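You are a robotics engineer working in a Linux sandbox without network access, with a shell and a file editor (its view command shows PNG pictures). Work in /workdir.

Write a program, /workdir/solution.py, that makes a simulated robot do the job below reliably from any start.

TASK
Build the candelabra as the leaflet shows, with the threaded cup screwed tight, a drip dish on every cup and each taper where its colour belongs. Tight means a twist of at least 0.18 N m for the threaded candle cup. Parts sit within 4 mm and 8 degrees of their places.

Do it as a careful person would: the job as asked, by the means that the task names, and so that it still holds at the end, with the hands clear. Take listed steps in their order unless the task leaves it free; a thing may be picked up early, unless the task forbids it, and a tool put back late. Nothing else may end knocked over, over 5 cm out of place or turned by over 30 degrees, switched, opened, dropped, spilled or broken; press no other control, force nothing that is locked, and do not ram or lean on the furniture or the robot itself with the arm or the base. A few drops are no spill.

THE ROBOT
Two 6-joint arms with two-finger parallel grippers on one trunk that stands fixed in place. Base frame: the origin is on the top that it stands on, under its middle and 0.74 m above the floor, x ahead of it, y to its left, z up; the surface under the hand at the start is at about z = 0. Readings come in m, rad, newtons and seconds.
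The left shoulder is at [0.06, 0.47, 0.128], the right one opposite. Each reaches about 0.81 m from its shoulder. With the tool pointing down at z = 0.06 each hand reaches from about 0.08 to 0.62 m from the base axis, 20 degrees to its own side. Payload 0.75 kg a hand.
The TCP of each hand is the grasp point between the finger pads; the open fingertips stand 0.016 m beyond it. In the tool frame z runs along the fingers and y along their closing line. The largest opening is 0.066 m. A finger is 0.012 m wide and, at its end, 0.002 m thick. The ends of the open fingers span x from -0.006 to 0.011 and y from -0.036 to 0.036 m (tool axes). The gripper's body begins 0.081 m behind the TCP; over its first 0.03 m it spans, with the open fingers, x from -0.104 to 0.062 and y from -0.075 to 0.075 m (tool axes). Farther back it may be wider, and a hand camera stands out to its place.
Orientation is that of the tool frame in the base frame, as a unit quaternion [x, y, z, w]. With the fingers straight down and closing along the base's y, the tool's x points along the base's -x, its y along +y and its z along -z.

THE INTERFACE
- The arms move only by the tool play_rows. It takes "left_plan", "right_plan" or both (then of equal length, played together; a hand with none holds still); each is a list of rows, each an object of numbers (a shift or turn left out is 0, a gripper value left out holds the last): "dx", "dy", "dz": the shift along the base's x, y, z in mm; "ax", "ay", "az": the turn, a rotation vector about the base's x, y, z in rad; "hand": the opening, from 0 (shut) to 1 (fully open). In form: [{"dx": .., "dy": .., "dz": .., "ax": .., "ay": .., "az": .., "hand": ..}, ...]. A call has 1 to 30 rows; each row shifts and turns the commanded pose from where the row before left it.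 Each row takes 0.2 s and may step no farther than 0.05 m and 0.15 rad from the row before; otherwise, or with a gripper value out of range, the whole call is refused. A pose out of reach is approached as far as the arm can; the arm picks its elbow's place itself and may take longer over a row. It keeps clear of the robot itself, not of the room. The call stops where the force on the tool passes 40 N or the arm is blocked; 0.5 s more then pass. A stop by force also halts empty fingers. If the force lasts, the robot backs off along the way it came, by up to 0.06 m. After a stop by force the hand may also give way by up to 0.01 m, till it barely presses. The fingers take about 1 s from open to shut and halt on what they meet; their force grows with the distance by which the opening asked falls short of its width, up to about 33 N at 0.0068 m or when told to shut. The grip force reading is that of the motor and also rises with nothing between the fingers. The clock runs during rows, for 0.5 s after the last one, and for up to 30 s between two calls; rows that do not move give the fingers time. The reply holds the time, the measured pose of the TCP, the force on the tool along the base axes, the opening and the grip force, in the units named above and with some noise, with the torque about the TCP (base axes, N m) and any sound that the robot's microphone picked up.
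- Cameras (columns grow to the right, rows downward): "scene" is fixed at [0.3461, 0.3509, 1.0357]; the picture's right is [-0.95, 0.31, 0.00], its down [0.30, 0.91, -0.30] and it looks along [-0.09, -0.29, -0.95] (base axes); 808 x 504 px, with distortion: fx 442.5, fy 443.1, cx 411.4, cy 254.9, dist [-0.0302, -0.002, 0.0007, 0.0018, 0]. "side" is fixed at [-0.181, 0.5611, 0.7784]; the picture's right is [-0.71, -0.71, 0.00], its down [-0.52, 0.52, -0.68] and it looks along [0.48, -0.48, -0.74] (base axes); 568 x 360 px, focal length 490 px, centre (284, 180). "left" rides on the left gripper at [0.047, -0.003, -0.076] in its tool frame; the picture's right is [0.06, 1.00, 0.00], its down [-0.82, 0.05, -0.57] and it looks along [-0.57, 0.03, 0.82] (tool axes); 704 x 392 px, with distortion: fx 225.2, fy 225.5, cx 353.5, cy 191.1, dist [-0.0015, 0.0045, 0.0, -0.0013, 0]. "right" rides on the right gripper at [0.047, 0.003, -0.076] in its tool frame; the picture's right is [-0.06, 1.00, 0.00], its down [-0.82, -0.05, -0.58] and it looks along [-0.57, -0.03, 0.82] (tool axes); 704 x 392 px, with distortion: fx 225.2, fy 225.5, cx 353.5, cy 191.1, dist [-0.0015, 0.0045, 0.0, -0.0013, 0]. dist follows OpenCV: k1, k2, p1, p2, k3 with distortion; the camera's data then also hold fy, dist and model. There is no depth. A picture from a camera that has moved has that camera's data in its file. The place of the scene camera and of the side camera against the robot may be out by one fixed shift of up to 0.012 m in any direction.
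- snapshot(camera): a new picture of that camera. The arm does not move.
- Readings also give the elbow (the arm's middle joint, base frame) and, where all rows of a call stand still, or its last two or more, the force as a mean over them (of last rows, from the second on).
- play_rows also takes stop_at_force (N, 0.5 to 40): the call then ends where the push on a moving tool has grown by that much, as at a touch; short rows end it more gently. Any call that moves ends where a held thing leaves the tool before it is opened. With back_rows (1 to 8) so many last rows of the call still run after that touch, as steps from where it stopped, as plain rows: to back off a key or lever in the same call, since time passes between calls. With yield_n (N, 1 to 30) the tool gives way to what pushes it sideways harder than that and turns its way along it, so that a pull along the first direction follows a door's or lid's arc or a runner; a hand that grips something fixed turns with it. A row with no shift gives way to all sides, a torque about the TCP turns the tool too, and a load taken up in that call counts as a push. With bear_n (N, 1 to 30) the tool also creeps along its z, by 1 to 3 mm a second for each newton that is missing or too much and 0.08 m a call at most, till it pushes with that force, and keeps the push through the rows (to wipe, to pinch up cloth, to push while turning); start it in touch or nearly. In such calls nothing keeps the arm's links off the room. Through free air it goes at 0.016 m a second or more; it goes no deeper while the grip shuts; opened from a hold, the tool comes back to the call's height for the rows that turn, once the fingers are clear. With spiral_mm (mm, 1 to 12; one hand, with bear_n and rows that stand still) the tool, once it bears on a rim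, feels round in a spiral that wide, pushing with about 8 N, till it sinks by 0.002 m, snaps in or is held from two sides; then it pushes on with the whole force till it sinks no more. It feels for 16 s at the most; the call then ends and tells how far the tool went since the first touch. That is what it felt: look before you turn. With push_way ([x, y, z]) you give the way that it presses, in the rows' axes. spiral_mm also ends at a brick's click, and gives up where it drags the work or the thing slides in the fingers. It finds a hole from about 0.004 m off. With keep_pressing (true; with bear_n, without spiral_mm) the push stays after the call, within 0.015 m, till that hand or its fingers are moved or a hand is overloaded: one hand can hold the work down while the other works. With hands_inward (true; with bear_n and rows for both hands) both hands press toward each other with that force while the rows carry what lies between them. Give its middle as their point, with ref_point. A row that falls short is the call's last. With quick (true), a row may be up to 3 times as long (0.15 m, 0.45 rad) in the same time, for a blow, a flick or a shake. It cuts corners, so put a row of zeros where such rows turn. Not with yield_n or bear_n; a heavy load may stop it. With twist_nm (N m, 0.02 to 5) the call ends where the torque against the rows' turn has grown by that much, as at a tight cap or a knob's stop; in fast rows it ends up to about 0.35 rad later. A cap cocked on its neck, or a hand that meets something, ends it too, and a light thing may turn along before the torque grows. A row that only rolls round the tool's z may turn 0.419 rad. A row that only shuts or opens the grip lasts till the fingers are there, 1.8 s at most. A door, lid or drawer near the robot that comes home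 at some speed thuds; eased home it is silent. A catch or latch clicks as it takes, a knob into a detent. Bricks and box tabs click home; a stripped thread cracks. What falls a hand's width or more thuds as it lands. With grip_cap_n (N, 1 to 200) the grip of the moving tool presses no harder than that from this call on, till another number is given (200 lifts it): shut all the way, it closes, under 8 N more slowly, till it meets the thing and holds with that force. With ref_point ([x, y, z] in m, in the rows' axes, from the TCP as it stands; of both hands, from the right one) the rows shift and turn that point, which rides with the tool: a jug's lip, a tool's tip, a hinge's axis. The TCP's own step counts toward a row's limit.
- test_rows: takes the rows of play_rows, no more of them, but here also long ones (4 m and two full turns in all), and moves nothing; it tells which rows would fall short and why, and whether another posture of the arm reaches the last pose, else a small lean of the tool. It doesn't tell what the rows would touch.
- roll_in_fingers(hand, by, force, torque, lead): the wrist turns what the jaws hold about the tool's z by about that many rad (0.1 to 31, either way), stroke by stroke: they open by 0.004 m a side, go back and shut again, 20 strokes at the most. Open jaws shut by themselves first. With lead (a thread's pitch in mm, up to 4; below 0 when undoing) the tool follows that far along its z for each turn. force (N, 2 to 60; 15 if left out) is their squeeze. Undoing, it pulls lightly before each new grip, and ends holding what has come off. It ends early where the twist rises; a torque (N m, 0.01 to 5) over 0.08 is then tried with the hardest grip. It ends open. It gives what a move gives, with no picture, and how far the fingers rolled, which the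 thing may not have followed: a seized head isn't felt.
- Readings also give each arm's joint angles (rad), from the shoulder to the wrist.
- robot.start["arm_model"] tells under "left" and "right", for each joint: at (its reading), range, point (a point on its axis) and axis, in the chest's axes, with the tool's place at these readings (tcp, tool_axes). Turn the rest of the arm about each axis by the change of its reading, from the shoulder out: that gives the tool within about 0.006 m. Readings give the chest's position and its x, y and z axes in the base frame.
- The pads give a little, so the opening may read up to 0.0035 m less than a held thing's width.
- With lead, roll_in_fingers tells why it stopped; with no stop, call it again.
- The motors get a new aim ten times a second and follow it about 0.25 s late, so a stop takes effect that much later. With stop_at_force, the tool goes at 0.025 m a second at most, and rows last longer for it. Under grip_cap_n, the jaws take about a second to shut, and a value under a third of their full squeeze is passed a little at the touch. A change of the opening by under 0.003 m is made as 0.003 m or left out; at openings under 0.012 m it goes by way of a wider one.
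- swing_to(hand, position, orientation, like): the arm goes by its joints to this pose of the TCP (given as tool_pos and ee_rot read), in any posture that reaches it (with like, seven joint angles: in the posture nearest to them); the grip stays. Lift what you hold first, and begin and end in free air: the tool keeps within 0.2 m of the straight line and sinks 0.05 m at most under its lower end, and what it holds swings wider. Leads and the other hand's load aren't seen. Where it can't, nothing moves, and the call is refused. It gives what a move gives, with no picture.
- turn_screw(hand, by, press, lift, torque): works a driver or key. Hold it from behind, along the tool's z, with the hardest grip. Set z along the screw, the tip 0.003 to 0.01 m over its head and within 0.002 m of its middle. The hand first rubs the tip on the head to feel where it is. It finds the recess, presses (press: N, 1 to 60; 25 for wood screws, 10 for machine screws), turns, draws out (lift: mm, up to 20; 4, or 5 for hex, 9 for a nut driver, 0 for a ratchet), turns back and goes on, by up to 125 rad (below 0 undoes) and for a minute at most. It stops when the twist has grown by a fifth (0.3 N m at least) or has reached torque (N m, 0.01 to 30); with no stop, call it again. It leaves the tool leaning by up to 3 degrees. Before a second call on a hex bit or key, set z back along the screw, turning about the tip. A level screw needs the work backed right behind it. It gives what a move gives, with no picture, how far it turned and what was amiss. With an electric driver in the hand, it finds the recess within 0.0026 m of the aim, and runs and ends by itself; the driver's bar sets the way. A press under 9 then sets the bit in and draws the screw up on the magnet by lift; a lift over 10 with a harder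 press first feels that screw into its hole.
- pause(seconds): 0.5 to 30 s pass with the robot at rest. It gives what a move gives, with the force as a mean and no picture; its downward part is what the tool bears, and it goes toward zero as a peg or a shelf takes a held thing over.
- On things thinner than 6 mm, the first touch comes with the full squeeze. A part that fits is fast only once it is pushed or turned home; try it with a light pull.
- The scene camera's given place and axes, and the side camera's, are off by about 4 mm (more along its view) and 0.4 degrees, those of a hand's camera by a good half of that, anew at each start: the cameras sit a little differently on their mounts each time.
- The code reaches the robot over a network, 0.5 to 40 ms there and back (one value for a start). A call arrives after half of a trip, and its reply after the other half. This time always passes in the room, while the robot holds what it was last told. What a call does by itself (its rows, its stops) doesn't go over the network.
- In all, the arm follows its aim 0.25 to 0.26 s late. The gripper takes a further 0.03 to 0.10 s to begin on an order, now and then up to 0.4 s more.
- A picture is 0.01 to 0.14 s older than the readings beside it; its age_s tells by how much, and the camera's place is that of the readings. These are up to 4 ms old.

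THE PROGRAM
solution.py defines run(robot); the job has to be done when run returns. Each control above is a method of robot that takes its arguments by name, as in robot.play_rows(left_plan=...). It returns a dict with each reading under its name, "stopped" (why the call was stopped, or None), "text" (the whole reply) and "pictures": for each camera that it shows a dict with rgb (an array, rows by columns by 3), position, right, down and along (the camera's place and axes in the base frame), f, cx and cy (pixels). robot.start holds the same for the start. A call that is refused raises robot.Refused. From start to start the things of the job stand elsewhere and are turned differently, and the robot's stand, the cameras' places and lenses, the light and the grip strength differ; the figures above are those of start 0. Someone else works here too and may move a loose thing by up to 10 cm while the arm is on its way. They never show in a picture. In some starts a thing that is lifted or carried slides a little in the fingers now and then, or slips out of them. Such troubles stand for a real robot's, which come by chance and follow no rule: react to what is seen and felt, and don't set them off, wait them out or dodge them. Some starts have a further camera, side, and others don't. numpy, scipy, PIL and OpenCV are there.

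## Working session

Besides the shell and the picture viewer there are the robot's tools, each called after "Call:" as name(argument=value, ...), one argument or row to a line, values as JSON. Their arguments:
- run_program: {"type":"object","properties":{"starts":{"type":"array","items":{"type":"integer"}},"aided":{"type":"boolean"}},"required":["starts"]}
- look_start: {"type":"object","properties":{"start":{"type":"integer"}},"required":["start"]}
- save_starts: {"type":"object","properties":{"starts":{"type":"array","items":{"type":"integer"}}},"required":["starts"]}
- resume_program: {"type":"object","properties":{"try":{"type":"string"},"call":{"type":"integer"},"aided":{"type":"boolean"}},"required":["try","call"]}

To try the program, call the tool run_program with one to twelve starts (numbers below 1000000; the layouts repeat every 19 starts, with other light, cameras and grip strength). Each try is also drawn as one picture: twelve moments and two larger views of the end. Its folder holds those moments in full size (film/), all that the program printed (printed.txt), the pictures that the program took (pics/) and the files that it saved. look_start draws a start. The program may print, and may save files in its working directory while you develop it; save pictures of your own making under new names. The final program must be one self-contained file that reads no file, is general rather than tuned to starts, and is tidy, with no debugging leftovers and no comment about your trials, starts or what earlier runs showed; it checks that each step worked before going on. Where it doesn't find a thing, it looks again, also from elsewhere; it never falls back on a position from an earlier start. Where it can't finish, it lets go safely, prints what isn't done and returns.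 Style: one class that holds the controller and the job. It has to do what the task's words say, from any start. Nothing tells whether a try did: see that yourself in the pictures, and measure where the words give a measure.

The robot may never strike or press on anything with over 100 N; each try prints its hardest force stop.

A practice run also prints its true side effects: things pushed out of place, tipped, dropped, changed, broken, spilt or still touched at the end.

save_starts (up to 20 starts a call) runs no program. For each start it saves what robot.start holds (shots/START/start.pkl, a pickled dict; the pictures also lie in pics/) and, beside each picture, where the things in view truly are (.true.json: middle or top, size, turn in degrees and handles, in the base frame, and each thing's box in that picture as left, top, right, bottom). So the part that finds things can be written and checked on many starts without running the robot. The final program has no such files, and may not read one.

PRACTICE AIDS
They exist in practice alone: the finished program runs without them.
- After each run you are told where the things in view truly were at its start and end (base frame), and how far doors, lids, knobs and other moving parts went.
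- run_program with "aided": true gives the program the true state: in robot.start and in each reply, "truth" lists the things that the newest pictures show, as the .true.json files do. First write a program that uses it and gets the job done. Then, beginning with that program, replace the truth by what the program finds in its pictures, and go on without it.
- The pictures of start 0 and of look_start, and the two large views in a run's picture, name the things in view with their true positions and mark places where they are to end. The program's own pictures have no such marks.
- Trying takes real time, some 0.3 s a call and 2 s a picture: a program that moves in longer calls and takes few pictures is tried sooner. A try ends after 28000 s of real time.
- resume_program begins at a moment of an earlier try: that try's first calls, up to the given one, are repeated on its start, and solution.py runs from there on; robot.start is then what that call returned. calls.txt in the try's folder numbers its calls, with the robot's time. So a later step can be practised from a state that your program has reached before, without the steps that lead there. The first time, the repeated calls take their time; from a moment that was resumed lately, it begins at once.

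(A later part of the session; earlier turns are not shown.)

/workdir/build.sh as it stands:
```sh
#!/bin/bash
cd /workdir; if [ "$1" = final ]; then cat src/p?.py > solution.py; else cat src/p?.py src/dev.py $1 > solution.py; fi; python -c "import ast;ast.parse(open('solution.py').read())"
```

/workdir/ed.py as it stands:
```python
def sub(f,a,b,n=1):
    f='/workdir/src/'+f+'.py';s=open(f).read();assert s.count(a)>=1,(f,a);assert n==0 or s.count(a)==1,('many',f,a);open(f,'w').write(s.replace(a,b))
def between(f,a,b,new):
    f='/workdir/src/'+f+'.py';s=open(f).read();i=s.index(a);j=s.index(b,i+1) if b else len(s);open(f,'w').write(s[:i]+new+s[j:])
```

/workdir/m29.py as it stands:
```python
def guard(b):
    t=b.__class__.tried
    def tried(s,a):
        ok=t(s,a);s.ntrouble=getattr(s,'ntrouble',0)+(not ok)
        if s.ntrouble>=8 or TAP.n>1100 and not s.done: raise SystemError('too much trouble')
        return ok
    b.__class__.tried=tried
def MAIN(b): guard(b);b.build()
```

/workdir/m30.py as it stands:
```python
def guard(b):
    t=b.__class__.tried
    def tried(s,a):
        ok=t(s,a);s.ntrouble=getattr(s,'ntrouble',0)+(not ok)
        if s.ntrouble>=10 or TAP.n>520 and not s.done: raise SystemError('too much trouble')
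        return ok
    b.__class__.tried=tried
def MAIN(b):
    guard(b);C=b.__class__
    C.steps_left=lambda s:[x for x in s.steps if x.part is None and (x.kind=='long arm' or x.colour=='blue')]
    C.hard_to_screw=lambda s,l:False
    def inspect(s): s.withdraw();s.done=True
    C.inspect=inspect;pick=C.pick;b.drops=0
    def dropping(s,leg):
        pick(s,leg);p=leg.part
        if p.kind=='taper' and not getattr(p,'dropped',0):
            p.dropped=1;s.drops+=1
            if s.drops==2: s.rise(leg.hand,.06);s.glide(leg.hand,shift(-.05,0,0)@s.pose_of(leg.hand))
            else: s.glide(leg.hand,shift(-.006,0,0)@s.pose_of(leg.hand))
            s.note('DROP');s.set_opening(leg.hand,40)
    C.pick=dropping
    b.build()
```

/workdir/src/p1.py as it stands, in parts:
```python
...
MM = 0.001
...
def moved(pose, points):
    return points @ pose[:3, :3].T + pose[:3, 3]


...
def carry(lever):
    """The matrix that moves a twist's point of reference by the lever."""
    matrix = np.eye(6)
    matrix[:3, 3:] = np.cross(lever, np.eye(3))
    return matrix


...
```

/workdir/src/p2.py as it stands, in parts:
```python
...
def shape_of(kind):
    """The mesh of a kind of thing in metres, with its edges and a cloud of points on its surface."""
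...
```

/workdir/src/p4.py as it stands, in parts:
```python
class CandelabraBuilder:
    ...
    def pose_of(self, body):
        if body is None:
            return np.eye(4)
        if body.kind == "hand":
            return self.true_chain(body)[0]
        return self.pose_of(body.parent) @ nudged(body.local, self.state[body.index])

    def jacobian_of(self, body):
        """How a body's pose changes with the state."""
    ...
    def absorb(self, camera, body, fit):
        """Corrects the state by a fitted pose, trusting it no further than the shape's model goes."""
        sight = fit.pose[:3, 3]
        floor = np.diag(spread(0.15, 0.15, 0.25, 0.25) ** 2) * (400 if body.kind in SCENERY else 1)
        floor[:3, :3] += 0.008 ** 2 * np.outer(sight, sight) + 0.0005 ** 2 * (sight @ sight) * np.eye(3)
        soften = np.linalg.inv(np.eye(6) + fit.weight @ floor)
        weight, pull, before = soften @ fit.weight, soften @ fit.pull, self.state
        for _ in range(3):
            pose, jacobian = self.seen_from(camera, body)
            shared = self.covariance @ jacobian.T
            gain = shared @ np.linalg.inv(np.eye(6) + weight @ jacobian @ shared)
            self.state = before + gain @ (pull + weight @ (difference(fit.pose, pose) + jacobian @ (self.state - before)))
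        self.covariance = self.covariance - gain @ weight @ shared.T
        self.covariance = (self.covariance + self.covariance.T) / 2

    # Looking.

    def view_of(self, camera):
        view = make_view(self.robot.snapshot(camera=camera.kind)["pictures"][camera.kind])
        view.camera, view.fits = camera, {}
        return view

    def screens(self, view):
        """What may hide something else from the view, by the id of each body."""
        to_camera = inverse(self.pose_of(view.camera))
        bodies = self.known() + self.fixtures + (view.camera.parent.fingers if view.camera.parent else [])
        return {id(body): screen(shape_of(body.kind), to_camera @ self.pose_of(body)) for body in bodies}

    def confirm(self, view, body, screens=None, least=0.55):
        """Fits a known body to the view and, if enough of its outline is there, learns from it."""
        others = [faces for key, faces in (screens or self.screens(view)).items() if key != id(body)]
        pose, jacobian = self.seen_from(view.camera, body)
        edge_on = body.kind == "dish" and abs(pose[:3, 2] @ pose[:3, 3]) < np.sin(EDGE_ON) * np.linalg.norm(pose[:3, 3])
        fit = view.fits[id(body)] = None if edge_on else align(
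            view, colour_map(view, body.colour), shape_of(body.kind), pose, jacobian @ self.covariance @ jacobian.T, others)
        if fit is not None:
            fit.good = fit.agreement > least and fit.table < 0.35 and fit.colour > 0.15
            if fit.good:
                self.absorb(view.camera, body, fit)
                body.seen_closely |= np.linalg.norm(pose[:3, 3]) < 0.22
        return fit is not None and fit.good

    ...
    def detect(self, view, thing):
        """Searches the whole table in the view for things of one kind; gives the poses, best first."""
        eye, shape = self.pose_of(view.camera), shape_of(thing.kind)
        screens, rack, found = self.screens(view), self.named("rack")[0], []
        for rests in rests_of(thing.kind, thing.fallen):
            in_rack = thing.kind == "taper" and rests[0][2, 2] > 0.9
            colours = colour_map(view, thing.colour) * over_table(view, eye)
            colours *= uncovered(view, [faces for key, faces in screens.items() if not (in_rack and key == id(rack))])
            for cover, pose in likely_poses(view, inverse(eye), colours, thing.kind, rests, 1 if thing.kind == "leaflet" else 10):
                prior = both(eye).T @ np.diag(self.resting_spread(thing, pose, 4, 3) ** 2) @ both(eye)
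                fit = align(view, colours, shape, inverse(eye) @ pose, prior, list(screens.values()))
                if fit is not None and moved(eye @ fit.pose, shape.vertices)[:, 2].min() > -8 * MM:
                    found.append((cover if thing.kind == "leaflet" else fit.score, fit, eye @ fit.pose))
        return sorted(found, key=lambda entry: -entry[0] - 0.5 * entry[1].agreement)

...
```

```bash
cd /workdir && sed -n 330,660p src/p6.py
```

```text
        self.attempt, held = leg.take, inverse(leg.take) @ leg.source
        part.step, part.seatings = None, 0
        self.take_turn(hand)
        self.travel(hand, shift(0, 0, HOVER) @ leg.take, leg.grasp.opening)
        self.loosen(part, self.doubt_about(part, 1))
        for height in (20 * MM, 0):
            self.look_below(hand, part)
            if np.linalg.norm((self.pose_of(part) - leg.source)[:3, 3]) > 12 * MM:
                raise RuntimeError(f"the {part.kind} has moved")
            self.reach(hand, shift(0, 0, height) @ self.pose_of(part) @ inverse(held), (3 if height else 1.8) * MM)
        self.set_opening(hand, 0, force)
        hand.grasp = Record(**{**vars(leg.grasp), "pose": inverse(held)})
        self.note("grip", part.kind, hand.gap * 1000)
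        if not self.holds(hand):
            self.let_go(hand)
            self.loosen(part, self.doubt_about(part, 5))
            raise RuntimeError(f"the fingers missed the {part.kind}")

    def pick(self, leg):
        """Takes a part and lifts it."""
        hand, part = leg.hand, leg.part
        self.grip(leg, leg.grasp.force)
        held = inverse(self.pose_of(hand)) @ self.pose_of(part)
        held[1, 3] -= moved(held @ hand.grasp.pose @ inverse(leg.grasp.pose), leg.grasp.point)[1]
        self.attach(part, hand, self.pose_of(hand) @ held, spread(1.2, 1.2, 1.5, 1.5) * [1, 0.3, 1, 1, 1.3, 1])
        obstacles, cloud = self.obstacles(self.layout()), moved(self.pose_of(part), shape_of(part.kind).cloud[::3])
        self.rise(hand, max(np.linspace(HOVER, 20 * MM, 5),
                            key=lambda z: min(obstacles.query(cloud + [0, 0, z], distance_upper_bound=0.02)[0].min(), 0.012)))
        self.look(hand, part)

    def let_go(self, hand):
        opening, hand.grasp = hand.grasp.opening - 4, None
        self.set_opening(hand, opening)

    def tool_for(self, hand, pose):
        """The tool's pose at which the held part has the given one."""
        return pose @ inverse(self.pose_of(self.part_in(hand))) @ self.pose_of(hand)

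    def set_down(self, hand, target):
        """Sets the held part down on the table."""
        part, self.attempt = self.part_in(hand), target @ hand.grasp.pose
        self.travel(hand, self.tool_for(hand, shift(0, 0, HOVER) @ target))
        self.loosen(part, self.doubt_about(part, 0.7))
        self.look_below(hand, part)
        self.glide(hand, self.tool_for(hand, shift(0, 0, 10 * MM) @ target))
        self.lower(hand, shift(*(self.pose_of(part) - target)[:2, 3], -2 * MM) @ target, HOVER)
        rest = shift(*(self.pose_of(part) - target)[:2, 3], 0) @ target
        self.let_go(hand)
        self.attach(part, None, rest, self.resting_spread(part, rest, 3, 3))
        part.fallen = True
        if 0.5 < rest[2, 2] < 0.98:
            self.lose(part)
        self.rise(hand, HOVER)
        if part.local is not None:
            self.look(hand, part)

    def get_rid_of(self, hand):
        """Takes what a hand was left holding to its seat by another way, or else to a free spot on the table."""
        part, step, obstacles = self.part_in(hand), self.part_in(hand).step, self.obstacles(self.layout())

        def target_for(pose, lift, most):
            cost, tool = self.site(part.kind, pose, [hand.grasp], lift, obstacles).best(int(hand is self.hands[1]), 0)
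            return tool @ inverse(hand.grasp.pose) if cost < most else None

        hand.grasp.pose[:3, :3] = (inverse(self.pose_of(part)) @ self.pose_of(hand))[:3, :3]
        self.take_turn(hand)
        if step and part.seatings < 2 and self.foot.local is not None and self.post_turn_known():
            target = target_for(self.pose_of(step.holder) @ step.place, step.lift, 9)
            if target is not None:
                return self.seat(hand, step, inverse(self.pose_of(step.holder)) @ target)
        for tilt in (0, *RESTS.get(part.kind, ())):
            for stand in self.stands(part.kind, tilt, obstacles):
                target = target_for(stand, HOVER, 12)
                if target is not None:
                    return self.set_down(hand, target)
        raise RuntimeError(f"there is no room to set the {part.kind} down")

    def seat(self, hand, step, place):
        """Brings the held part to its place on the step's holder and lets go of it there."""
        part, holder = self.part_in(hand), step.holder
        part.step, part.seatings = step, part.seatings + 1

        def seat(height, aside=(0, 0)):
            return shift(*aside, 0) @ self.pose_of(holder) @ shift(0, 0, height) @ place

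        self.attempt = seat(0) @ hand.grasp.pose
        self.travel(hand, self.tool_for(hand, seat(step.lift)))
        self.loosen(part, self.doubt_about(part, 0.7))
        self.loosen(self.foot, spread(1.5))
        self.look(hand, part, holder)
        self.glide(hand, self.tool_for(hand, seat(step.entry + 10 * MM)), step=4 * MM)
        sight = (self.pose_of(part) - self.pose_of(hand.camera))[:2, 3]
        along, across = np.array([sight, [-sight[1], sight[0]]]) / np.linalg.norm(sight)
        for attempt in range(10):  # a spiral that is drawn out along the line of sight, where the eye errs most
            aside = np.sqrt(attempt) * ((step.play + 0.6 * MM) * np.cos(2.4 * attempt) * along
                                        + 0.8 * step.play * np.sin(2.4 * attempt) * across)
            self.line_up(hand, step, lambda height: seat(step.entry + height, aside))
            left = self.lower(hand, seat(0), step.entry - 7 * MM)
            self.note("lowered", attempt, difference(seat(0), self.pose_of(part)))
            self.loosen(part, self.doubt_about(part, 0.4))
            self.loosen(self.foot, spread(0.5))
            self.look(hand, part, holder)
            self.note("looked", attempt, difference(seat(0), self.pose_of(part)))
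            if left < step.short:
                break
            self.play(hand, [shift(0, 0, z) @ hand.command for z in np.linspace(0, step.entry + 10 * MM - left, 6)[1:]])
            self.loosen(self.foot, spread(0.5))
        else:
            raise RuntimeError(f"the {part.kind} doesn't go into its place")
        if part.kind == "cup":
            self.attach(part, holder, seat(5.5 * MM), spread(0.3, 1, 0.5))
            self.set_opening(hand, 0, HARDEST_GRIP)
            return self.tighten(hand, step)
        self.let_go(hand)
        self.attach(part, holder, seat(0), spread(0.6, 0.6, 1.5, 2 * (part.kind in BRANCHES)))
        return self.leave(hand, step, part)

    def leave(self, hand, step, part):
        """Draws the hand away from a part that it has put in place."""
        self.loosen(self.foot, spread(1.5))
        self.loosen(self.post, spread(0, spin=1.5))
        step.part = part
        self.rise(hand, HOVER)
        self.verify(hand, step)
        self.note("left", difference(self.pose_of(step.holder) @ step.place, self.pose_of(part))[:3] * 1000)

    def verify(self, hand, step, from_here=True):
        """Makes sure by eye that a part sits in its place; if it doesn't, its step is to be done again."""
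        part = step.part
        for attempt in range(not from_here, 4):
            if attempt:
                tools = self.viewpoints(hand, moved(self.pose_of(part), shape_of(part.kind).middle), 0.07)
                if tools:
                    self.go_and_see(hand, tools[5 * (attempt - 1) % len(tools)])
                self.loosen(part, spread(0.6, 0.6, 1.5))
            fit = self.look(hand, part).fits.get(id(part))
            if fit is not None and fit.good:
                return
        step.part = None
        self.lose(part, fallen=True)
        raise RuntimeError(f"the {part.kind} doesn't sit in its place")

    def line_up(self, hand, step, over_entry):
        """Steers the held part by eye till it hangs just over the place where it meets its holder."""
        part = self.part_in(hand)

        def miss():
            return difference(over_entry(3.5 * MM), self.pose_of(part))

        def lined_up():
            return np.hypot(*miss()[:2]) < step.play and abs(miss()[2]) < 2 * MM

        for _ in range(10):
            self.look(hand, part, step.holder)
            error = miss()
            self.note("line", error)
            if np.hypot(*error[3:5]) > 10 * DEGREE:
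                raise RuntimeError(f"the {part.kind} has turned in the fingers")
            if np.hypot(*error[3:5]) > 2.5 * DEGREE or np.hypot(*error[:2]) > 5 * MM or (
                    abs(error[5]) > 2 * DEGREE and part.kind in BRANCHES):
                self.glide(hand, self.tool_for(hand, over_entry(10 * MM)), step=4 * MM)
            elif lined_up():
                return
            for _ in range(5):
                self.trim(hand, 0.7 * miss()[:3])
                self.note("   trim", miss())
                if lined_up():
                    break
        raise RuntimeError(f"the {part.kind} can't be lined up")

    def tighten(self, hand, step):
        """Screws the gripped cup down in quick strokes till it is snug, and then slowly till it is tight."""
        cup, snug, turned, slow_strokes = self.named("cup")[0], False, 0.0, 0
        for stroke in range(20):
            start = hand.angles[5]
            if snug:
                self.roll(hand, 0.7, 0.025, twist_nm=max(TIGHT_TORQUE - 0.025 * slow_strokes, 0.22))
            else:
                self.roll(hand, min(2.3 - start, 3.8), 0.13, THREAD_LEAD, twist_nm=SNUG_TORQUE)
            if not self.holds(hand):
                hand.grasp = None  # fingers that opened beside the cup would push the candelabra over
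                raise RuntimeError("the cup slipped out of the fingers")
            turned, slow_strokes, stop = turned + hand.angles[5] - start, slow_strokes + snug, hand.stop
            tight, snug = snug and "torque" in stop, "torque" in stop
            height = (inverse(self.pose_of(step.holder) @ step.place) @ self.pose_of(cup))[2, 3]
            self.note("stroke", stroke, snug, tight, turned, height * 1000, hand.gap * 1000)
            if tight and height > 3 * MM and turned < 15:  # cocked on the thread
                tight = snug = False
                self.roll(hand, max(-2.7 - hand.angles[5], -3.8), 0.13, THREAD_LEAD)
            self.set_opening(hand, 42)
            if tight:
                hand.grasp = None
                return self.leave(hand, step, cup)
            if stop:
                self.fix_command(hand)
            self.regrip(hand, cup, min(hand.angles[5] - 0.2, 1.5) if snug else -1.7)
        self.let_go(hand)
        raise RuntimeError("the cup doesn't get tight")

    def regrip(self, hand, cup, roll):
        """Rolls the open fingers back to a reading of the last joint, and shuts them on the cup again."""
        def miss():
            offset = moved(self.pose_of(cup), grasp.pose[:3, 3]) - self.pose_of(hand)[:3, 3]
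            return offset - [0, 0, np.clip(offset[2], -1.5 * MM, 0)]  # a little too high does no harm

        grasp, hand.grasp = hand.grasp, None
        self.roll(hand, roll - hand.angles[5])
        self.loosen(cup, spread(0.1, 1))
        self.loosen(self.foot, spread(1))
        self.look(hand, cup)
        for _ in range(5):
            self.note("centre", miss() * 1000)
            if np.abs(miss()).max() < 1.7 * MM or np.abs(miss()).max() > 15 * MM:
                break
            self.play(hand, [shift(*np.clip(0.8 * miss(), -3 * MM, 3 * MM)) @ hand.command] * 2)
        if np.abs(miss()).max() > 3.5 * MM:
            raise RuntimeError("the fingers aren't round the cup")
        self.set_opening(hand, 0, HARDEST_GRIP)
        hand.grasp = grasp
        if not self.holds(hand):
            self.let_go(hand)
            raise RuntimeError("the fingers missed the cup")

    def resume_screwing(self, step):
        """Takes hold of the cup that stands on its thread, and tightens it."""
        cup = self.named("cup")[0]
        site = self.site("cup", self.pose_of(cup), grasps_of("cup", "screw"), 20 * MM, self.obstacles(self.layout(), cup))
        leg = self.transfer(cup, site, site)
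        if leg is None:
            raise RuntimeError("no hand reaches the cup")
        self.grip(leg, HARDEST_GRIP)
        cup.step = step
        self.tighten(leg.hand, step)

    def note(self, *values):
        pass

    def recover(self):
        """Gets the hands up after something went wrong, and high if it isn't known where the foot stands."""
        for hand in self.hands:
            if hand.grasp and self.part_in(hand) is None:
                self.let_go(hand)
            height = max(hand.free_height, (self.top + 0.04) * (self.foot.local is None)) - self.pose_of(hand)[2, 3]
            if height > 10 * MM:
                self.rise(hand, height)

    def advance(self):
        """Does a step, or the next thing on the way to it."""
        self.attempt = None
        self.recover()
        self.search()
        self.check_table()
        for hand in self.hands:
            if self.part_in(hand):
                return self.get_rid_of(hand)
        if self.foot.local is None:
            raise RuntimeError("the foot isn't found")
        if not self.post_turn_known():
            return self.find_post_turn()
        if self.steps_left() and not self.arranged:
            return self.arrange()
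        if not self.steps_left():
            return self.inspect()
        if self.steps_left()[0].kind == "cup" and self.is_built(self.named("cup")[0]):
            return self.resume_screwing(self.steps_left()[0])
        step, route = self.next_move(self.steps_left(), self.layout(), self.built_ids())
        if route is None:
            self.arranged = False
            raise RuntimeError(f"no {step.kind} can be brought to its place")
        self.note("leg", step.kind, route[0].hand.name, len(route), route[0].cost, np.degrees(np.arccos(-route[0].take[2, 2])))
        return self.carry_out(route[0], step)

    def tried(self, action):
        """Does something; tells whether it went well, and keeps away in future from a pose at which it didn't."""
        try:
            action()
            return True
        except (RuntimeError, self.robot.Refused) as trouble:
            print(f"Trouble: {trouble}.")
            self.note("TROUBLE", trouble)
            self.setbacks += [] if self.attempt is None else [self.attempt]
            self.troubled = True
            return False

    def work(self):
        """Goes on till the job is done, or till many tries in a row have brought it no further."""
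        tries, fewest = 0, len(self.steps_left())
        while not self.done and tries < 20:
            self.tried(self.advance)
            tries, fewest = (0, len(self.steps_left())) if len(self.steps_left()) < fewest else (tries + 1, fewest)

    def withdraw(self):
        self.recover()
        for hand in self.hands:
            self.stand_aside(hand)

    def inspect(self):
        """Checks with the hands clear that the tapers, which hold all else in, still stand in their cups."""
        self.withdraw()
        view = self.scan(self.fixed_cameras[0])
        for step in self.steps:
            fit = view.fits.get(id(step.part))
            if step.kind == "taper" and not (fit and fit.good):
                hand = min(self.hands, key=lambda each: np.linalg.norm(each.shoulder - self.pose_of(step.part)[:3, 3]))
                self.verify(hand, step, from_here=False)
        self.withdraw()
        self.done = True

    def give_up(self):
        """Sets down what the hands hold, takes them away and tells what isn't done."""
        for hand in self.hands * 3:
            self.tried(self.recover)
            if self.part_in(hand):
                self.part_in(hand).step = None
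                self.tried(lambda: self.get_rid_of(hand))
        self.tried(self.withdraw)
        left = [f"{step.colour or ''} {step.kind}".strip() for step in self.steps_left()]
        print("Not done: " + (", ".join(left) or "the last check") + ".")

    def build(self):
        self.tried(self.survey)
        self.work()
        if self.done:
            print("The candelabra is built.")
        else:
            self.give_up()


def run(robot):
    CandelabraBuilder(robot).build()
```

```bash
cd /workdir && cp -r src src_035b && python - <<'E'
from ed import *
sub('p4',"""                if fit is not None and moved(eye @ fit.pose, shape.vertices)[:, 2].min() > -8 * MM:
                    found.append(""","""                if fit is not None:
                    found.append(""")
sub('p4',"""        self.covariance = (self.covariance + self.covariance.T) / 2

""","""        self.covariance = (self.covariance + self.covariance.T) / 2
        if body.kind == "taper" and body.parent is None and self.pose_of(body)[2, 2] < 0.9:
            self.ground(body)

    def ground(self, thing):
        \"\"\"Corrects the state by the knowledge that a thing touches the table.\"\"\"
        pose = self.pose_of(thing)
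        lowest = min(moved(pose, shape_of(thing.kind).vertices), key=lambda point: point[2])
        slope = (carry(lowest - pose[:3, 3]) @ self.jacobian_of(thing))[2]
        shared = self.covariance @ slope
        gain = shared / (slope @ shared + (1.5 * MM) ** 2)
        self.state, self.covariance = self.state - gain * lowest[2], self.covariance - np.outer(gain, shared)

""")
E
./build.sh m29.py && time python a99.py 035_start19:105:109:184:192 035_start35:104:170:178:180 035_start21:104:212:224 035_start23:107:110:116 035_start25:114:189:219:235 035_start31:114:215:246
```

```text
035_start19 105 scene (array([459., -84.,  10.]), array([ 0.99, -0.1 , -0.03]), 92) None true [467. -82.  28.] 115
035_start19 109 right (array([457., -86.,  37.]), array([-0.87,  0.1 ,  0.48]), 61) 0.92 true [467. -82.  28.] 115
035_start19 184 left (array([466., -84.,  30.]), array([ 0.88, -0.17, -0.44]), 116) 0.99 true [467. -82.  28.] 115
035_start19 192 right (array([467., -84.,  28.]), array([ 0.89, -0.17, -0.43]), 116) 0.99 true [467. -82.  28.] 115
035_start35 104 scene (array([408.,  -7.,  14.]), array([ 0.95,  0.28, -0.09]), 95) None true [415.  -3.  28.] 115
035_start35 170 left (array([412.,  -5.,  18.]), array([ 0.95,  0.21, -0.21]), 102) 0.65 true [415.  -3.  28.] 115
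035_start35 178 left (array([414.,  -4.,  19.]), array([ 0.95,  0.22, -0.22]), 103) 0.7 true [415.  -3.  28.] 115
035_start35 180 left (array([414.,  -4.,  20.]), array([ 0.95,  0.22, -0.23]), 103) 0.65 true [415.  -3.  28.] 115
035_start21 104 scene (array([481., -35.,  34.]), array([ 0.8 , -0.13, -0.58]), 125) None true [474. -39.  28.] 115
035_start21 212 left (array([478., -37.,  31.]), array([ 0.86, -0.09, -0.51]), 121) 0.92 true [474. -39.  28.] 115
035_start21 224 left (array([478., -39.,  29.]), array([ 0.9 , -0.08, -0.44]), 116) 0.88 true [480. -38.  27.] 113
035_start23 107 scene (array([496., -35.,  11.]), array([ 0.99,  0.12, -0.05]), 93) None true [507. -37.  29.] 116
035_start23 110 right (array([496., -35.,  11.]), array([ 0.99,  0.12, -0.05]), 93) 0.42 true [507. -37.  29.] 116
035_start23 116 left (array([500., -40.,  34.]), array([-0.86, -0.15,  0.49]), 61) 0.61 true [507. -37.  29.] 116
035_start25 114 scene (array([ 495., -183.,   15.]), array([0.99, 0.13, 0.08]), 85) None true [ 501. -177.   29.] 116
035_start25 189 left (array([ 492., -185.,   32.]), array([-0.91, -0.11,  0.4 ]), 67) 0.56 true [ 501. -177.   29.] 116
035_start25 219 right (array([ 499., -178.,   30.]), array([ 0.91, -0.03, -0.41]), 114) 0.85 true [ 501. -177.   29.] 116
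035_start25 235 right (array([ 502., -179.,   28.]), array([ 0.91, -0.03, -0.42]), 115) 1.0 true [ 501. -177.   29.] 116
035_start31 114 scene (array([463., -72.,  12.]), array([-0.95, -0.3 , -0.06]), 94) None true [487. -64.  27.] 110
035_start31 215 right (array([473., -56.,  20.]), array([ 0.99,  0.01, -0.15]), 99) 0.72 true [487. -64.  27.] 110
035_start31 246 right (array([477., -60.,  24.]), array([ 0.96,  0.13, -0.25]), 104) 0.65 true [487. -64.  27.] 110
real	0m14.847s
user	0m24.747s
sys	0m0.220s
```

```bash
cd /workdir && ./build.sh m30.py && cp -r src src_036
```

```text
(no output)
```

Call:
run_program(
  starts=[21,23,25,31,35],
  aided=true,
)

```text
start 21: the program ran to its end; ended at 437 s after 271 calls; force stops 0; side effects: none; picture: runs/036_start21/film.png
truly, at the start (base frame, m): candelabra foot middle [0.279, 0.058, 0.085], turned 9.0 degrees; long candelabra arm middle [0.303, 0.345, 0.023], turned -4.0 degrees; china bead middle [0.118, 0.264, 0.012], turned -80.0 degrees; short candelabra arm middle [0.411, 0.15, 0.023], turned -92.0 degrees; china collar middle [0.321, 0.477, 0.005], turned -28.0 degrees; drip dish middle [0.333, 0.229, 0.006], turned 40.0 degrees; blue taper middle [0.419, -0.035, 0.068], turned -4.0 degrees; drip dish middle [0.049, -0.13, 0.006], turned 162.0 degrees; blue taper middle [0.407, -0.191, 0.068], turned -4.0 degrees; drip dish middle [0.251, -0.178, 0.006], turned -34.0 degrees; pink taper middle [0.403, -0.243, 0.068], turned -4.0 degrees; drip dish middle [0.249, -0.307, 0.006], turned 11.0 degrees; pink taper middle [0.415, -0.087, 0.068], turned -4.0 degrees; drip dish middle [0.153, -0.081, 0.006], turned 87.0 degrees; cream taper middle [0.411, -0.139, 0.068], turned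 -4.0 degrees; threaded candle cup middle [0.163, 0.175, 0.019], turned -165.0 degrees
truly, at the end (base frame, m): candelabra foot middle [0.279, 0.058, 0.085], turned 9.0 degrees; long candelabra arm middle [0.279, 0.058, 0.111], turned -81.0 degrees; china bead middle [0.118, 0.264, 0.012], turned -80.0 degrees; short candelabra arm middle [0.411, 0.15, 0.023], turned -92.0 degrees; china collar middle [0.321, 0.477, 0.005], turned -28.0 degrees; drip dish middle [0.333, 0.229, 0.006], turned 40.0 degrees; blue taper middle [0.295, -0.051, 0.172], turned -70.0 degrees; drip dish middle [0.049, -0.13, 0.006], turned 162.0 degrees; blue taper middle [0.262, 0.167, 0.172], turned 90.0 degrees; drip dish middle [0.251, -0.178, 0.006], turned -34.0 degrees; pink taper middle [0.403, -0.243, 0.068], turned -4.0 degrees; drip dish middle [0.249, -0.307, 0.006], turned 11.0 degrees; pink taper middle [0.415, -0.087, 0.068], turned -4.0 degrees; drip dish middle [0.153, -0.081, 0.006], turned 87.0 degrees; cream taper middle [0.411, -0.139, 0.068], turned -4.0 degrees; threaded candle cup middle [0.163, 0.175, 0.019], turned -165.0 degrees
Trouble: the long arm isn't where it was.
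Trouble: the taper slipped out of the fingers.
Trouble: the taper isn't where it was.
Trouble: the taper slipped out of the fingers.
The candelabra is built.

start 23: the program ran to its end; ended at 495 s after 301 calls; force stops 0; side effects: none; picture: runs/036_start23/film.png
truly, at the start (base frame, m): candelabra foot middle [0.31, 0.072, 0.085], turned -87.0 degrees; long candelabra arm middle [0.122, 0.243, 0.023], turned 165.0 degrees; china bead middle [0.463, 0.358, 0.012], turned -12.0 degrees; short candelabra arm middle [0.299, 0.264, 0.023], turned -94.0 degrees; china collar middle [0.474, 0.179, 0.005], turned -142.0 degrees; drip dish middle [0.296, -0.057, 0.006], turned -166.0 degrees; blue taper middle [0.455, -0.047, 0.068], turned 11.0 degrees; drip dish middle [0.154, 0.137, 0.006], turned 90.0 degrees; blue taper middle [0.486, -0.2, 0.068], turned 11.0 degrees; drip dish middle [0.117, 0.044, 0.006], turned 44.0 degrees; pink taper middle [0.496, -0.251, 0.068], turned 11.0 degrees; drip dish middle [0.24, -0.268, 0.006], turned -113.0 degrees; pink taper middle [0.465, -0.098, 0.068], turned 11.0 degrees; drip dish middle [0.325, -0.313, 0.006], turned 27.0 degrees; cream taper middle [0.476, -0.149, 0.068], turned 11.0 degrees; threaded candle cup middle [0.395, 0.295, 0.019], turned 0.0 degrees
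truly, at the end (base frame, m): candelabra foot middle [0.31, 0.072, 0.085], turned -87.0 degrees; long candelabra arm middle [0.31, 0.072, 0.111], turned -88.0 degrees; china bead middle [0.463, 0.358, 0.012], turned -12.0 degrees; short candelabra arm middle [0.299, 0.264, 0.023], turned -94.0 degrees; china collar middle [0.474, 0.179, 0.005], turned -142.0 degrees; drip dish middle [0.296, -0.057, 0.006], turned -166.0 degrees; blue taper middle [0.315, -0.038, 0.172], turned -88.0 degrees; drip dish middle [0.154, 0.137, 0.006], turned 90.0 degrees; blue taper middle [0.307, 0.182, 0.172], turned -157.0 degrees; drip dish middle [0.117, 0.044, 0.006], turned 44.0 degrees; pink taper middle [0.496, -0.251, 0.068], turned 11.0 degrees; drip dish middle [0.24, -0.268, 0.006], turned -113.0 degrees; pink taper middle [0.465, -0.098, 0.068], turned 11.0 degrees; drip dish middle [0.325, -0.313, 0.006], turned 27.0 degrees; cream taper middle [0.476, -0.149, 0.068], turned 11.0 degrees; threaded candle cup middle [0.395, 0.295, 0.019], turned 0.0 degrees
Trouble: the taper slipped out of the fingers.
Trouble: the taper isn't where it was.
Trouble: the taper slipped out of the fingers.
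The candelabra is built.

start 25: the program ran to its end; ended at 1369 s after 523 calls; force stops 0; side effects: candelabra taper on the floor; picture: runs/036_start25/film.png
truly, at the start (base frame, m): candelabra foot middle [0.314, -0.048, 0.085], turned 111.0 degrees; long candelabra arm middle [0.157, 0.255, 0.023], turned 60.0 degrees; china bead middle [0.457, 0.31, 0.012], turned 95.0 degrees; short candelabra arm middle [0.307, 0.213, 0.023], turned -104.0 degrees; china collar middle [0.441, 0.143, 0.005], turned 114.0 degrees; drip dish middle [0.312, -0.315, 0.006], turned -106.0 degrees; blue taper middle [0.448, -0.176, 0.068], turned 3.0 degrees; drip dish middle [0.162, -0.063, 0.006], turned 113.0 degrees; blue taper middle [0.456, -0.332, 0.068], turned 3.0 degrees; drip dish middle [0.424, -0.468, 0.006], turned 160.0 degrees; pink taper middle [0.458, -0.384, 0.068], turned 3.0 degrees; drip dish middle [0.227, -0.249, 0.006], turned -62.0 degrees; pink taper middle [0.45, -0.228, 0.068], turned 3.0 degrees; drip dish middle [0.475, -0.102, 0.006], turned -177.0 degrees; cream taper middle [0.453, -0.28, 0.068], turned 3.0 degrees; threaded candle cup middle [0.396, 0.227, 0.019], turned 99.0 degrees
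truly, at the end (base frame, m): candelabra foot middle [0.315, -0.047, 0.085], turned 112.0 degrees; long candelabra arm middle [0.314, -0.046, 0.111], turned 112.0 degrees; china bead middle [0.457, 0.31, 0.012], turned 95.0 degrees; short candelabra arm middle [0.307, 0.213, 0.023], turned -104.0 degrees; china collar middle [0.441, 0.143, 0.005], turned 114.0 degrees; drip dish middle [0.312, -0.315, 0.006], turned -106.0 degrees; drip dish middle [0.162, -0.063, 0.006], turned 113.0 degrees; blue taper middle [0.367, -0.406, 0.009], turned 84.0 degrees; drip dish middle [0.424, -0.468, 0.006], turned 160.0 degrees; pink taper middle [0.458, -0.384, 0.068], turned 3.0 degrees; drip dish middle [0.227, -0.249, 0.006], turned -62.0 degrees; pink taper middle [0.45, -0.228, 0.068], turned 3.0 degrees; drip dish middle [0.475, -0.102, 0.006], turned -177.0 degrees; cream taper middle [0.453, -0.28, 0.068], turned 3.0 degrees; threaded candle cup middle [0.396, 0.227, 0.019], turned 99.0 degrees; leaflet middle [0.611, 0.176, 0.133], turned -89.0 degrees
Trouble: the taper slipped out of the fingers.
Trouble: the taper slipped out of the fingers.
Trouble: the taper isn't where it was.
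Trouble: the taper isn't where it was.
Trouble: the taper isn't where it was.
Trouble: the taper isn't where it was.
Trouble: the taper isn't where it was.
^^^^^^^^^^^^^^^^^^^^^^^^^^^^^^^^^^
  File "solution.py", line 1566, in cameras_for_search
    yield from self.cameras_over(places + [(x, y, 0) for x in (0.2, 0.45) for y in (-0.3, 0, 0.3)])
  File "solution.py", line 1552, in cameras_over
    if self.tried(lambda: self.go_and_see(hand, tool)):
       ~~~~~~~~~~^^^^^^^^^^^^^^^^^^^^^^^^^^^^^^^^^^^^^
  File "solution.py", line 2103, in tried
    if s.ntrouble>=10 or TAP.n>520 and not s.done: raise SystemError('too much trouble')
                                                   ^^^^^^^^^^^^^^^^^^^^^^^^^^^^^^^^^^^^^
SystemError: too much trouble

start 31: the program ran to its end; ended at 453 s after 278 calls; force stops 0; side effects: none; picture: runs/036_start31/film.png
truly, at the start (base frame, m): candelabra foot middle [0.366, 0.061, 0.085], turned 13.0 degrees; long candelabra arm middle [0.249, 0.325, 0.023], turned -92.0 degrees; china bead middle [0.416, 0.382, 0.012], turned 119.0 degrees; short candelabra arm middle [0.327, 0.294, 0.023], turned -90.0 degrees; china collar middle [0.449, 0.21, 0.005], turned -178.0 degrees; drip dish middle [0.093, 0.011, 0.006], turned 78.0 degrees; blue taper middle [0.42, -0.071, 0.068], turned 0.0 degrees; drip dish middle [0.521, -0.065, 0.006], turned 108.0 degrees; blue taper middle [0.42, -0.227, 0.068], turned 0.0 degrees; drip dish middle [0.224, -0.161, 0.006], turned 119.0 degrees; pink taper middle [0.42, -0.279, 0.068], turned 0.0 degrees; drip dish middle [0.276, -0.259, 0.006], turned -84.0 degrees; pink taper middle [0.42, -0.123, 0.068], turned 0.0 degrees; drip dish middle [0.633, -0.189,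 0.006], turned 132.0 degrees; cream taper middle [0.42, -0.175, 0.068], turned 0.0 degrees; threaded candle cup middle [0.097, 0.232, 0.019], turned 130.0 degrees
truly, at the end (base frame, m): candelabra foot middle [0.366, 0.061, 0.085], turned 13.0 degrees; long candelabra arm middle [0.366, 0.062, 0.111], turned 14.0 degrees; china bead middle [0.416, 0.382, 0.012], turned 119.0 degrees; short candelabra arm middle [0.327, 0.294, 0.023], turned -90.0 degrees; china collar middle [0.449, 0.21, 0.005], turned -178.0 degrees; drip dish middle [0.093, 0.011, 0.006], turned 78.0 degrees; blue taper middle [0.259, 0.035, 0.172], turned 50.0 degrees; drip dish middle [0.524, -0.066, 0.006], turned 108.0 degrees; blue taper middle [0.473, 0.087, 0.172], turned 94.0 degrees; drip dish middle [0.224, -0.161, 0.006], turned 119.0 degrees; pink taper middle [0.42, -0.279, 0.068], turned 0.0 degrees; drip dish middle [0.276, -0.259, 0.006], turned -84.0 degrees; pink taper middle [0.42, -0.123, 0.068], turned 0.0 degrees; drip dish middle [0.633, -0.189, 0.006], turned 132.0 degrees; cream taper middle [0.42, -0.175, 0.068], turned 0.0 degrees; threaded candle cup middle [0.097, 0.232, 0.019], turned 130.0 degrees
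Trouble: the taper slipped out of the fingers.
Trouble: the taper isn't where it was.
Trouble: the taper slipped out of the fingers.
The candelabra is built.

start 35: the program ran to its end; ended at 470 s after 267 calls; force stops 0; side effects: none; picture: runs/036_start35/film.png
truly, at the start (base frame, m): candelabra foot middle [0.228, -0.06, 0.085], turned -170.0 degrees; long candelabra arm middle [0.149, 0.203, 0.023], turned -72.0 degrees; china bead middle [0.405, 0.084, 0.012], turned 160.0 degrees; short candelabra arm middle [0.277, 0.229, 0.023], turned 92.0 degrees; china collar middle [0.447, 0.157, 0.005], turned 122.0 degrees; drip dish middle [0.539, -0.046, 0.006], turned -89.0 degrees; blue taper middle [0.36, -0.015, 0.068], turned 12.0 degrees; drip dish middle [0.61, -0.152, 0.006], turned 169.0 degrees; blue taper middle [0.392, -0.167, 0.068], turned 12.0 degrees; drip dish middle [0.143, -0.303, 0.006], turned -93.0 degrees; pink taper middle [0.403, -0.218, 0.068], turned 12.0 degrees; drip dish middle [0.425, -0.304, 0.006], turned -9.0 degrees; pink taper middle [0.371, -0.066, 0.068], turned 12.0 degrees; drip dish middle [0.163, -0.196, 0.006], turned -73.0 degrees; cream taper middle [0.382, -0.116, 0.068], turned 12.0 degrees; threaded candle cup middle [0.357, 0.191, 0.019], turned 89.0 degrees
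truly, at the end (base frame, m): candelabra foot middle [0.228, -0.06, 0.085], turned -170.0 degrees; long candelabra arm middle [0.227, -0.06, 0.111], turned -82.0 degrees; china bead middle [0.405, 0.084, 0.012], turned 160.0 degrees; short candelabra arm middle [0.277, 0.229, 0.023], turned 92.0 degrees; china collar middle [0.447, 0.157, 0.005], turned 122.0 degrees; drip dish middle [0.539, -0.046, 0.006], turned -89.0 degrees; blue taper middle [0.243, -0.168, 0.172], turned -14.0 degrees; drip dish middle [0.61, -0.152, 0.006], turned 169.0 degrees; blue taper middle [0.213, 0.049, 0.172], turned -74.0 degrees; drip dish middle [0.143, -0.303, 0.006], turned -93.0 degrees; pink taper middle [0.403, -0.218, 0.068], turned 12.0 degrees; drip dish middle [0.425, -0.304, 0.006], turned -9.0 degrees; pink taper middle [0.371, -0.066, 0.068], turned 12.0 degrees; drip dish middle [0.163, -0.196, 0.006], turned -73.0 degrees; cream taper middle [0.382, -0.116, 0.068], turned 12.0 degrees; threaded candle cup middle [0.357, 0.191, 0.019], turned 89.0 degrees
Trouble: the taper slipped out of the fingers.
Trouble: the taper slipped out of the fingers.
The candelabra is built.
```

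```bash
cd /workdir
cat src/p1.py
```

```text
"""Builds the candelabra of the leaflet with a two-armed robot.

The parts are found by their colour and outline, and their known shapes are then fitted to the edges
in the pictures.  One Kalman filter holds the poses of the parts together with the errors of the arms
and cameras, so that a hand can be steered by what its own camera sees.
"""
from functools import lru_cache
from itertools import chain, islice
from types import SimpleNamespace as Record

import cv2
import numpy as np
from scipy.spatial import cKDTree
from scipy.spatial.transform import Rotation

MM = 0.001
DEGREE = np.pi / 180

# The arms: waist (limits counted towards the trunk), shoulder, elbow, forearm roll, wrist pitch, wrist roll.
UPPER_ARM = np.array([0.0595, 0.0, 0.3])
FOREARM = 0.3
HAND_LENGTH = 0.2
JOINT_LOW = np.array([-1.6, -1.45, 0.5, -2.4, 0.3, -2.9])
JOINT_HIGH = np.array([1.315, 1.15, 2.95, 2.4, 2.1, 2.9])
JOINT_READINGS = [0, 1, 3, 4, 5, 6]

# The soft joints: rad by which one trails its aim, and rad more of that and of sag for each N m that it bears.
JOINT_FRICTION = np.array([3, 9, 3, 2.5, 4, 3]) * 0.001
LOAD_FRICTION = np.array([0, 1.65, 1.5, 0, 0, 0]) * 0.001
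LEAST_REVERSAL = np.array([1, 6, 1, 1, 1, 1]) * 0.001  # a joint that is turned back jumps by about this much
JOINT_SAG = np.array([0, 3.6, 2.2, 7, 0, 0]) * 0.001
FULL_OPENING = 66 * MM
FINGERTIP = 16 * MM
CAMERA_PLACE, CAMERA_AXIS = np.array([47, 0, -76]) * MM, np.array([-0.57, 0, 0.82])  # roughly, in the tool's frame
ROW_UNITS = np.array([1000, 1000, 1000, 1, 1, 1])

# Errors of an arm: joint offsets, sag, backlash, a part that wanders with the posture, base and tool.
ARM_SPREAD = 0.001 * np.array([25, 25, 25, 30, 30, 60, 8, 15, 30, 30, 2, 2, 2, 2, 2, 2,
                               2, 2, 3, 4, 4, 5, 4, 4, 3, 2, 2, 2])
BACKLASH, WANDER, BASE, TOOL = slice(10, 16), slice(16, 22), slice(22, 25), slice(25, 28)

# Colours as stretches between two values of log red/green, log blue/green and log brightness, all
# taken against the green of the table.
COLOURS = {
    "table": [((0.02, 0.01, -0.5), (0.0, 0.0, 0.0)), ((-0.03, -0.02, 0.0), (0.06, 0.03, 0.35))],
    "grey": [((0.19, 0.10, -0.1), (0.26, 0.13, 0.5))],
    "dark": [((0.22, 0.13, -1.2), (0.23, 0.13, -0.3))],
    "white": [((0.25, 0.11, 0.45), (0.26, 0.14, 0.9))],
    "blue": [((0.04, 0.28, 0.1), (0.14, 0.22, 0.0)), ((0.04, 0.27, 0.5), (0.17, 0.19, 0.45))],
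    "pink": [((0.64, 0.17, 0.0), (0.38, 0.18, 0.4)), ((0.64, 0.17, 0.2), (0.48, 0.14, -0.2))],
    "cream": [((0.32, 0.0, 0.1), (0.29, 0.07, 0.7))],
    "brass": [((0.52, -0.42, 0.1), (0.3, -0.1, 0.6)), ((0.45, -0.3, -0.2), (0.32, -0.14, -0.1)),
              ((0.48, -0.42, 0.4), (0.3, -0.3, 0.5))],
    "wood": [((0.54, -0.13, 0.0), (0.42, -0.05, -0.3)), ((0.52, -0.14, 0.2), (0.38, -0.06, 0.4))],
}
FINEST_STEP = 0.4 * MM  # outlines so near that a pixel is finer than this are judged in coarser steps
EDGE_ON = 17 * DEGREE  # a dish that is seen flatter than this tells nothing
COLOUR_SPREAD = np.array([0.05, 0.05, 0.22], np.float32)

TABLE = ((-0.07, 0.72), (-0.6, 0.62))  # the stretch of x and of y in which things are looked for
THINGS = [("leaflet", "white"), ("foot", "brass"), ("long arm", "brass"), ("short arm", "brass"), ("cup", "brass"),
          ("bead", "white"), ("collar", "blue"), ("taper", "pink"), ("taper", "pink"), ("taper", "blue"),
          ("taper", "blue"), ("taper", "cream"), ("rack", "wood"), *[("dish", "grey")] * 5]

SCENERY = ("leaflet", "rack")
BRANCHES = {"long arm": 110, "short arm": 80}  # the arms of the candelabra, with the mm from hub to cup

# The tilts (degrees) at which a thing comes to rest: as it is laid out, and after a fall.
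RESTS = {"long arm": (0, 102, 85, 180), "short arm": (0, 102, 85, 180), "bead": (0, 90), "cup": (90, 0, 77, 103, 180),
         "dish": (0, 90), "taper": (0, 90, 115)}

# How a part is held: its width there, the heights on its axis at which it may be taken, and how far
# behind the fingertips that place lies when it stands and when it lies (mm).
GRIPS = {"foot": (40, (62,), 8, 8), "long arm": (36, (11,), 7, 7), "short arm": (36, (11,), 7, 7),
         "bead": (39, (12,), 8, 11), "collar": (43, (6.5,), 3.5, 3.5), "cup": (27, (37,), 9, 11),
         "dish": (53, (7.5,), 3.5, 3.5), "taper": (19, (62, 48, 80, 100), 14, 6)}
GRIP_FORCE, HARDEST_GRIP = 20, 200
HOVER = 60 * MM
AMPLE_ROOM = 35 * MM  # with so much round it, an arm goes at full speed
RISKY_COST = 7.0  # of a transfer that an error of a few mm could make impossible
BEST_STAND = (0.29, 0.03)  # where both hands reach all round the candelabra
SNUG_TORQUE, TIGHT_TORQUE = 0.16, 0.27  # N m; tight is well over the 0.18 asked for, to cover the reading's error
THREAD_LEAD = 0.2 * MM  # for each rad


def shift(x, y, z):
    pose = np.eye(4)
    pose[:3, 3] = x, y, z
    return pose


def turn(x, y, z):
    """The pose that turns by the given rotation vector."""
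    pose = np.eye(4)
    pose[:3, :3] = cv2.Rodrigues(np.array([x, y, z], float))[0]
    return pose


def inverse(pose):
    return np.linalg.inv(pose)


def moved(pose, points):
    return points @ pose[:3, :3].T + pose[:3, 3]


def nudged(pose, twist):
    """The pose shifted by twist[:3] and turned about its own origin by twist[3:]."""
    result = turn(*twist[3:]) @ pose
    result[:3, 3] = pose[:3, 3] + twist[:3]
    return result


def difference(pose, other):
    """The twist that nudges `other` into `pose`."""
    rotation = Rotation.from_matrix(pose[:3, :3] @ other[:3, :3].T)
    return np.r_[pose[:3, 3] - other[:3, 3], rotation.as_rotvec()]


def carry(lever):
    """The matrix that moves a twist's point of reference by the lever."""
    matrix = np.eye(6)
    matrix[:3, 3:] = np.cross(lever, np.eye(3))
    return matrix


def both(pose):
    """The matrix that turns both halves of a twist as the pose does."""
    return np.kron(np.eye(2), pose[:3, :3])


def spread(across, up=0.0, tilt=0.0, spin=0.0):
    """Standard deviations of a twist, given in mm and degrees."""
    return np.array([across * MM, across * MM, up * MM, tilt * DEGREE, tilt * DEGREE, spin * DEGREE])


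def pointing(tilt):
    """The tool with its fingers down, leaning by `tilt` towards +x, closing along y."""
    return turn(0, np.pi - tilt, 0)


def arm_chain(shoulder, angles):
    """The tool's pose, and a point on and the direction of each joint's axis."""
    waist = turn(0, 0, angles[0])
    elbow = shoulder + moved(waist @ turn(0, angles[1], 0), UPPER_ARM)
    forearm = waist @ turn(0, angles[1] + angles[2], 0) @ turn(0, 0, angles[3])
    wrist = elbow + FOREARM * forearm[:3, 2]
    tool = forearm @ turn(0, angles[4], 0) @ turn(0, 0, angles[5])
    tool[:3, 3] = wrist + HAND_LENGTH * tool[:3, 2]
    points = np.array([shoulder, shoulder, elbow, wrist, wrist, wrist])
    axes = np.array([waist[:3, 2], waist[:3, 1], waist[:3, 1], forearm[:3, 2], forearm[:3, 1], tool[:3, 2]])
    return tool, points, axes


def arm_jacobian(tool, points, axes):
    return np.vstack([np.cross(axes, tool[:3, 3] - points).T, axes.T])


def arm_angles(shoulder, tool):
    """The joint angles for a pose of the tool, or for many; a pose too far away gives the stretched arm."""
    x, y, z = np.moveaxis(tool[..., :3, 3] - HAND_LENGTH * tool[..., :3, 2] - shoulder, -1, 0)
    upper, kink = np.hypot(UPPER_ARM[0], UPPER_ARM[2]), np.arctan2(UPPER_ARM[0], UPPER_ARM[2])
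    bend = np.arccos(np.clip((x * x + y * y + z * z - upper ** 2 - FOREARM ** 2) / (2 * upper * FOREARM), -1, 1))
    waist = np.arctan2(y, x)
    lean = np.arctan2(np.hypot(x, y), z) - np.arctan2(FOREARM * np.sin(bend), upper + FOREARM * np.cos(bend))
    ahead, left, up = np.moveaxis(tool[..., :3, :3], (-2, -1), (0, 1))
    ahead, left = np.cos(waist) * ahead + np.sin(waist) * left, np.cos(waist) * left - np.sin(waist) * ahead
    across, along = (np.cos(lean + bend + angle) * ahead - np.sin(lean + bend + angle) * up for angle in (0, -np.pi / 2))
    return np.stack([waist, lean - kink, bend + kink, np.arctan2(left[2], across[2]),
                     np.arccos(np.clip(along[2], -1, 1)), np.arctan2(along[1], -along[0])], axis=-1)


def gravity_load(tool, points, axes):
    """Rough torques of the links' own weight about shoulder, elbow, forearm roll and wrist pitch."""
    masses = (((points[1] + points[2]) / 2, 0.8, 2), ((points[2] + points[3]) / 2, 0.7, 3),
              (points[3] + 0.08 * tool[:3, 2], 0.9, 6))
    load = np.zeros(6)
    for middle, mass, joints in masses:
        lever = middle - points[:joints]
        load[:joints] += 9.81 * mass * (lever[:, 0] * axes[:joints, 1] - lever[:, 1] * axes[:joints, 0])
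    return load[1:5]
```

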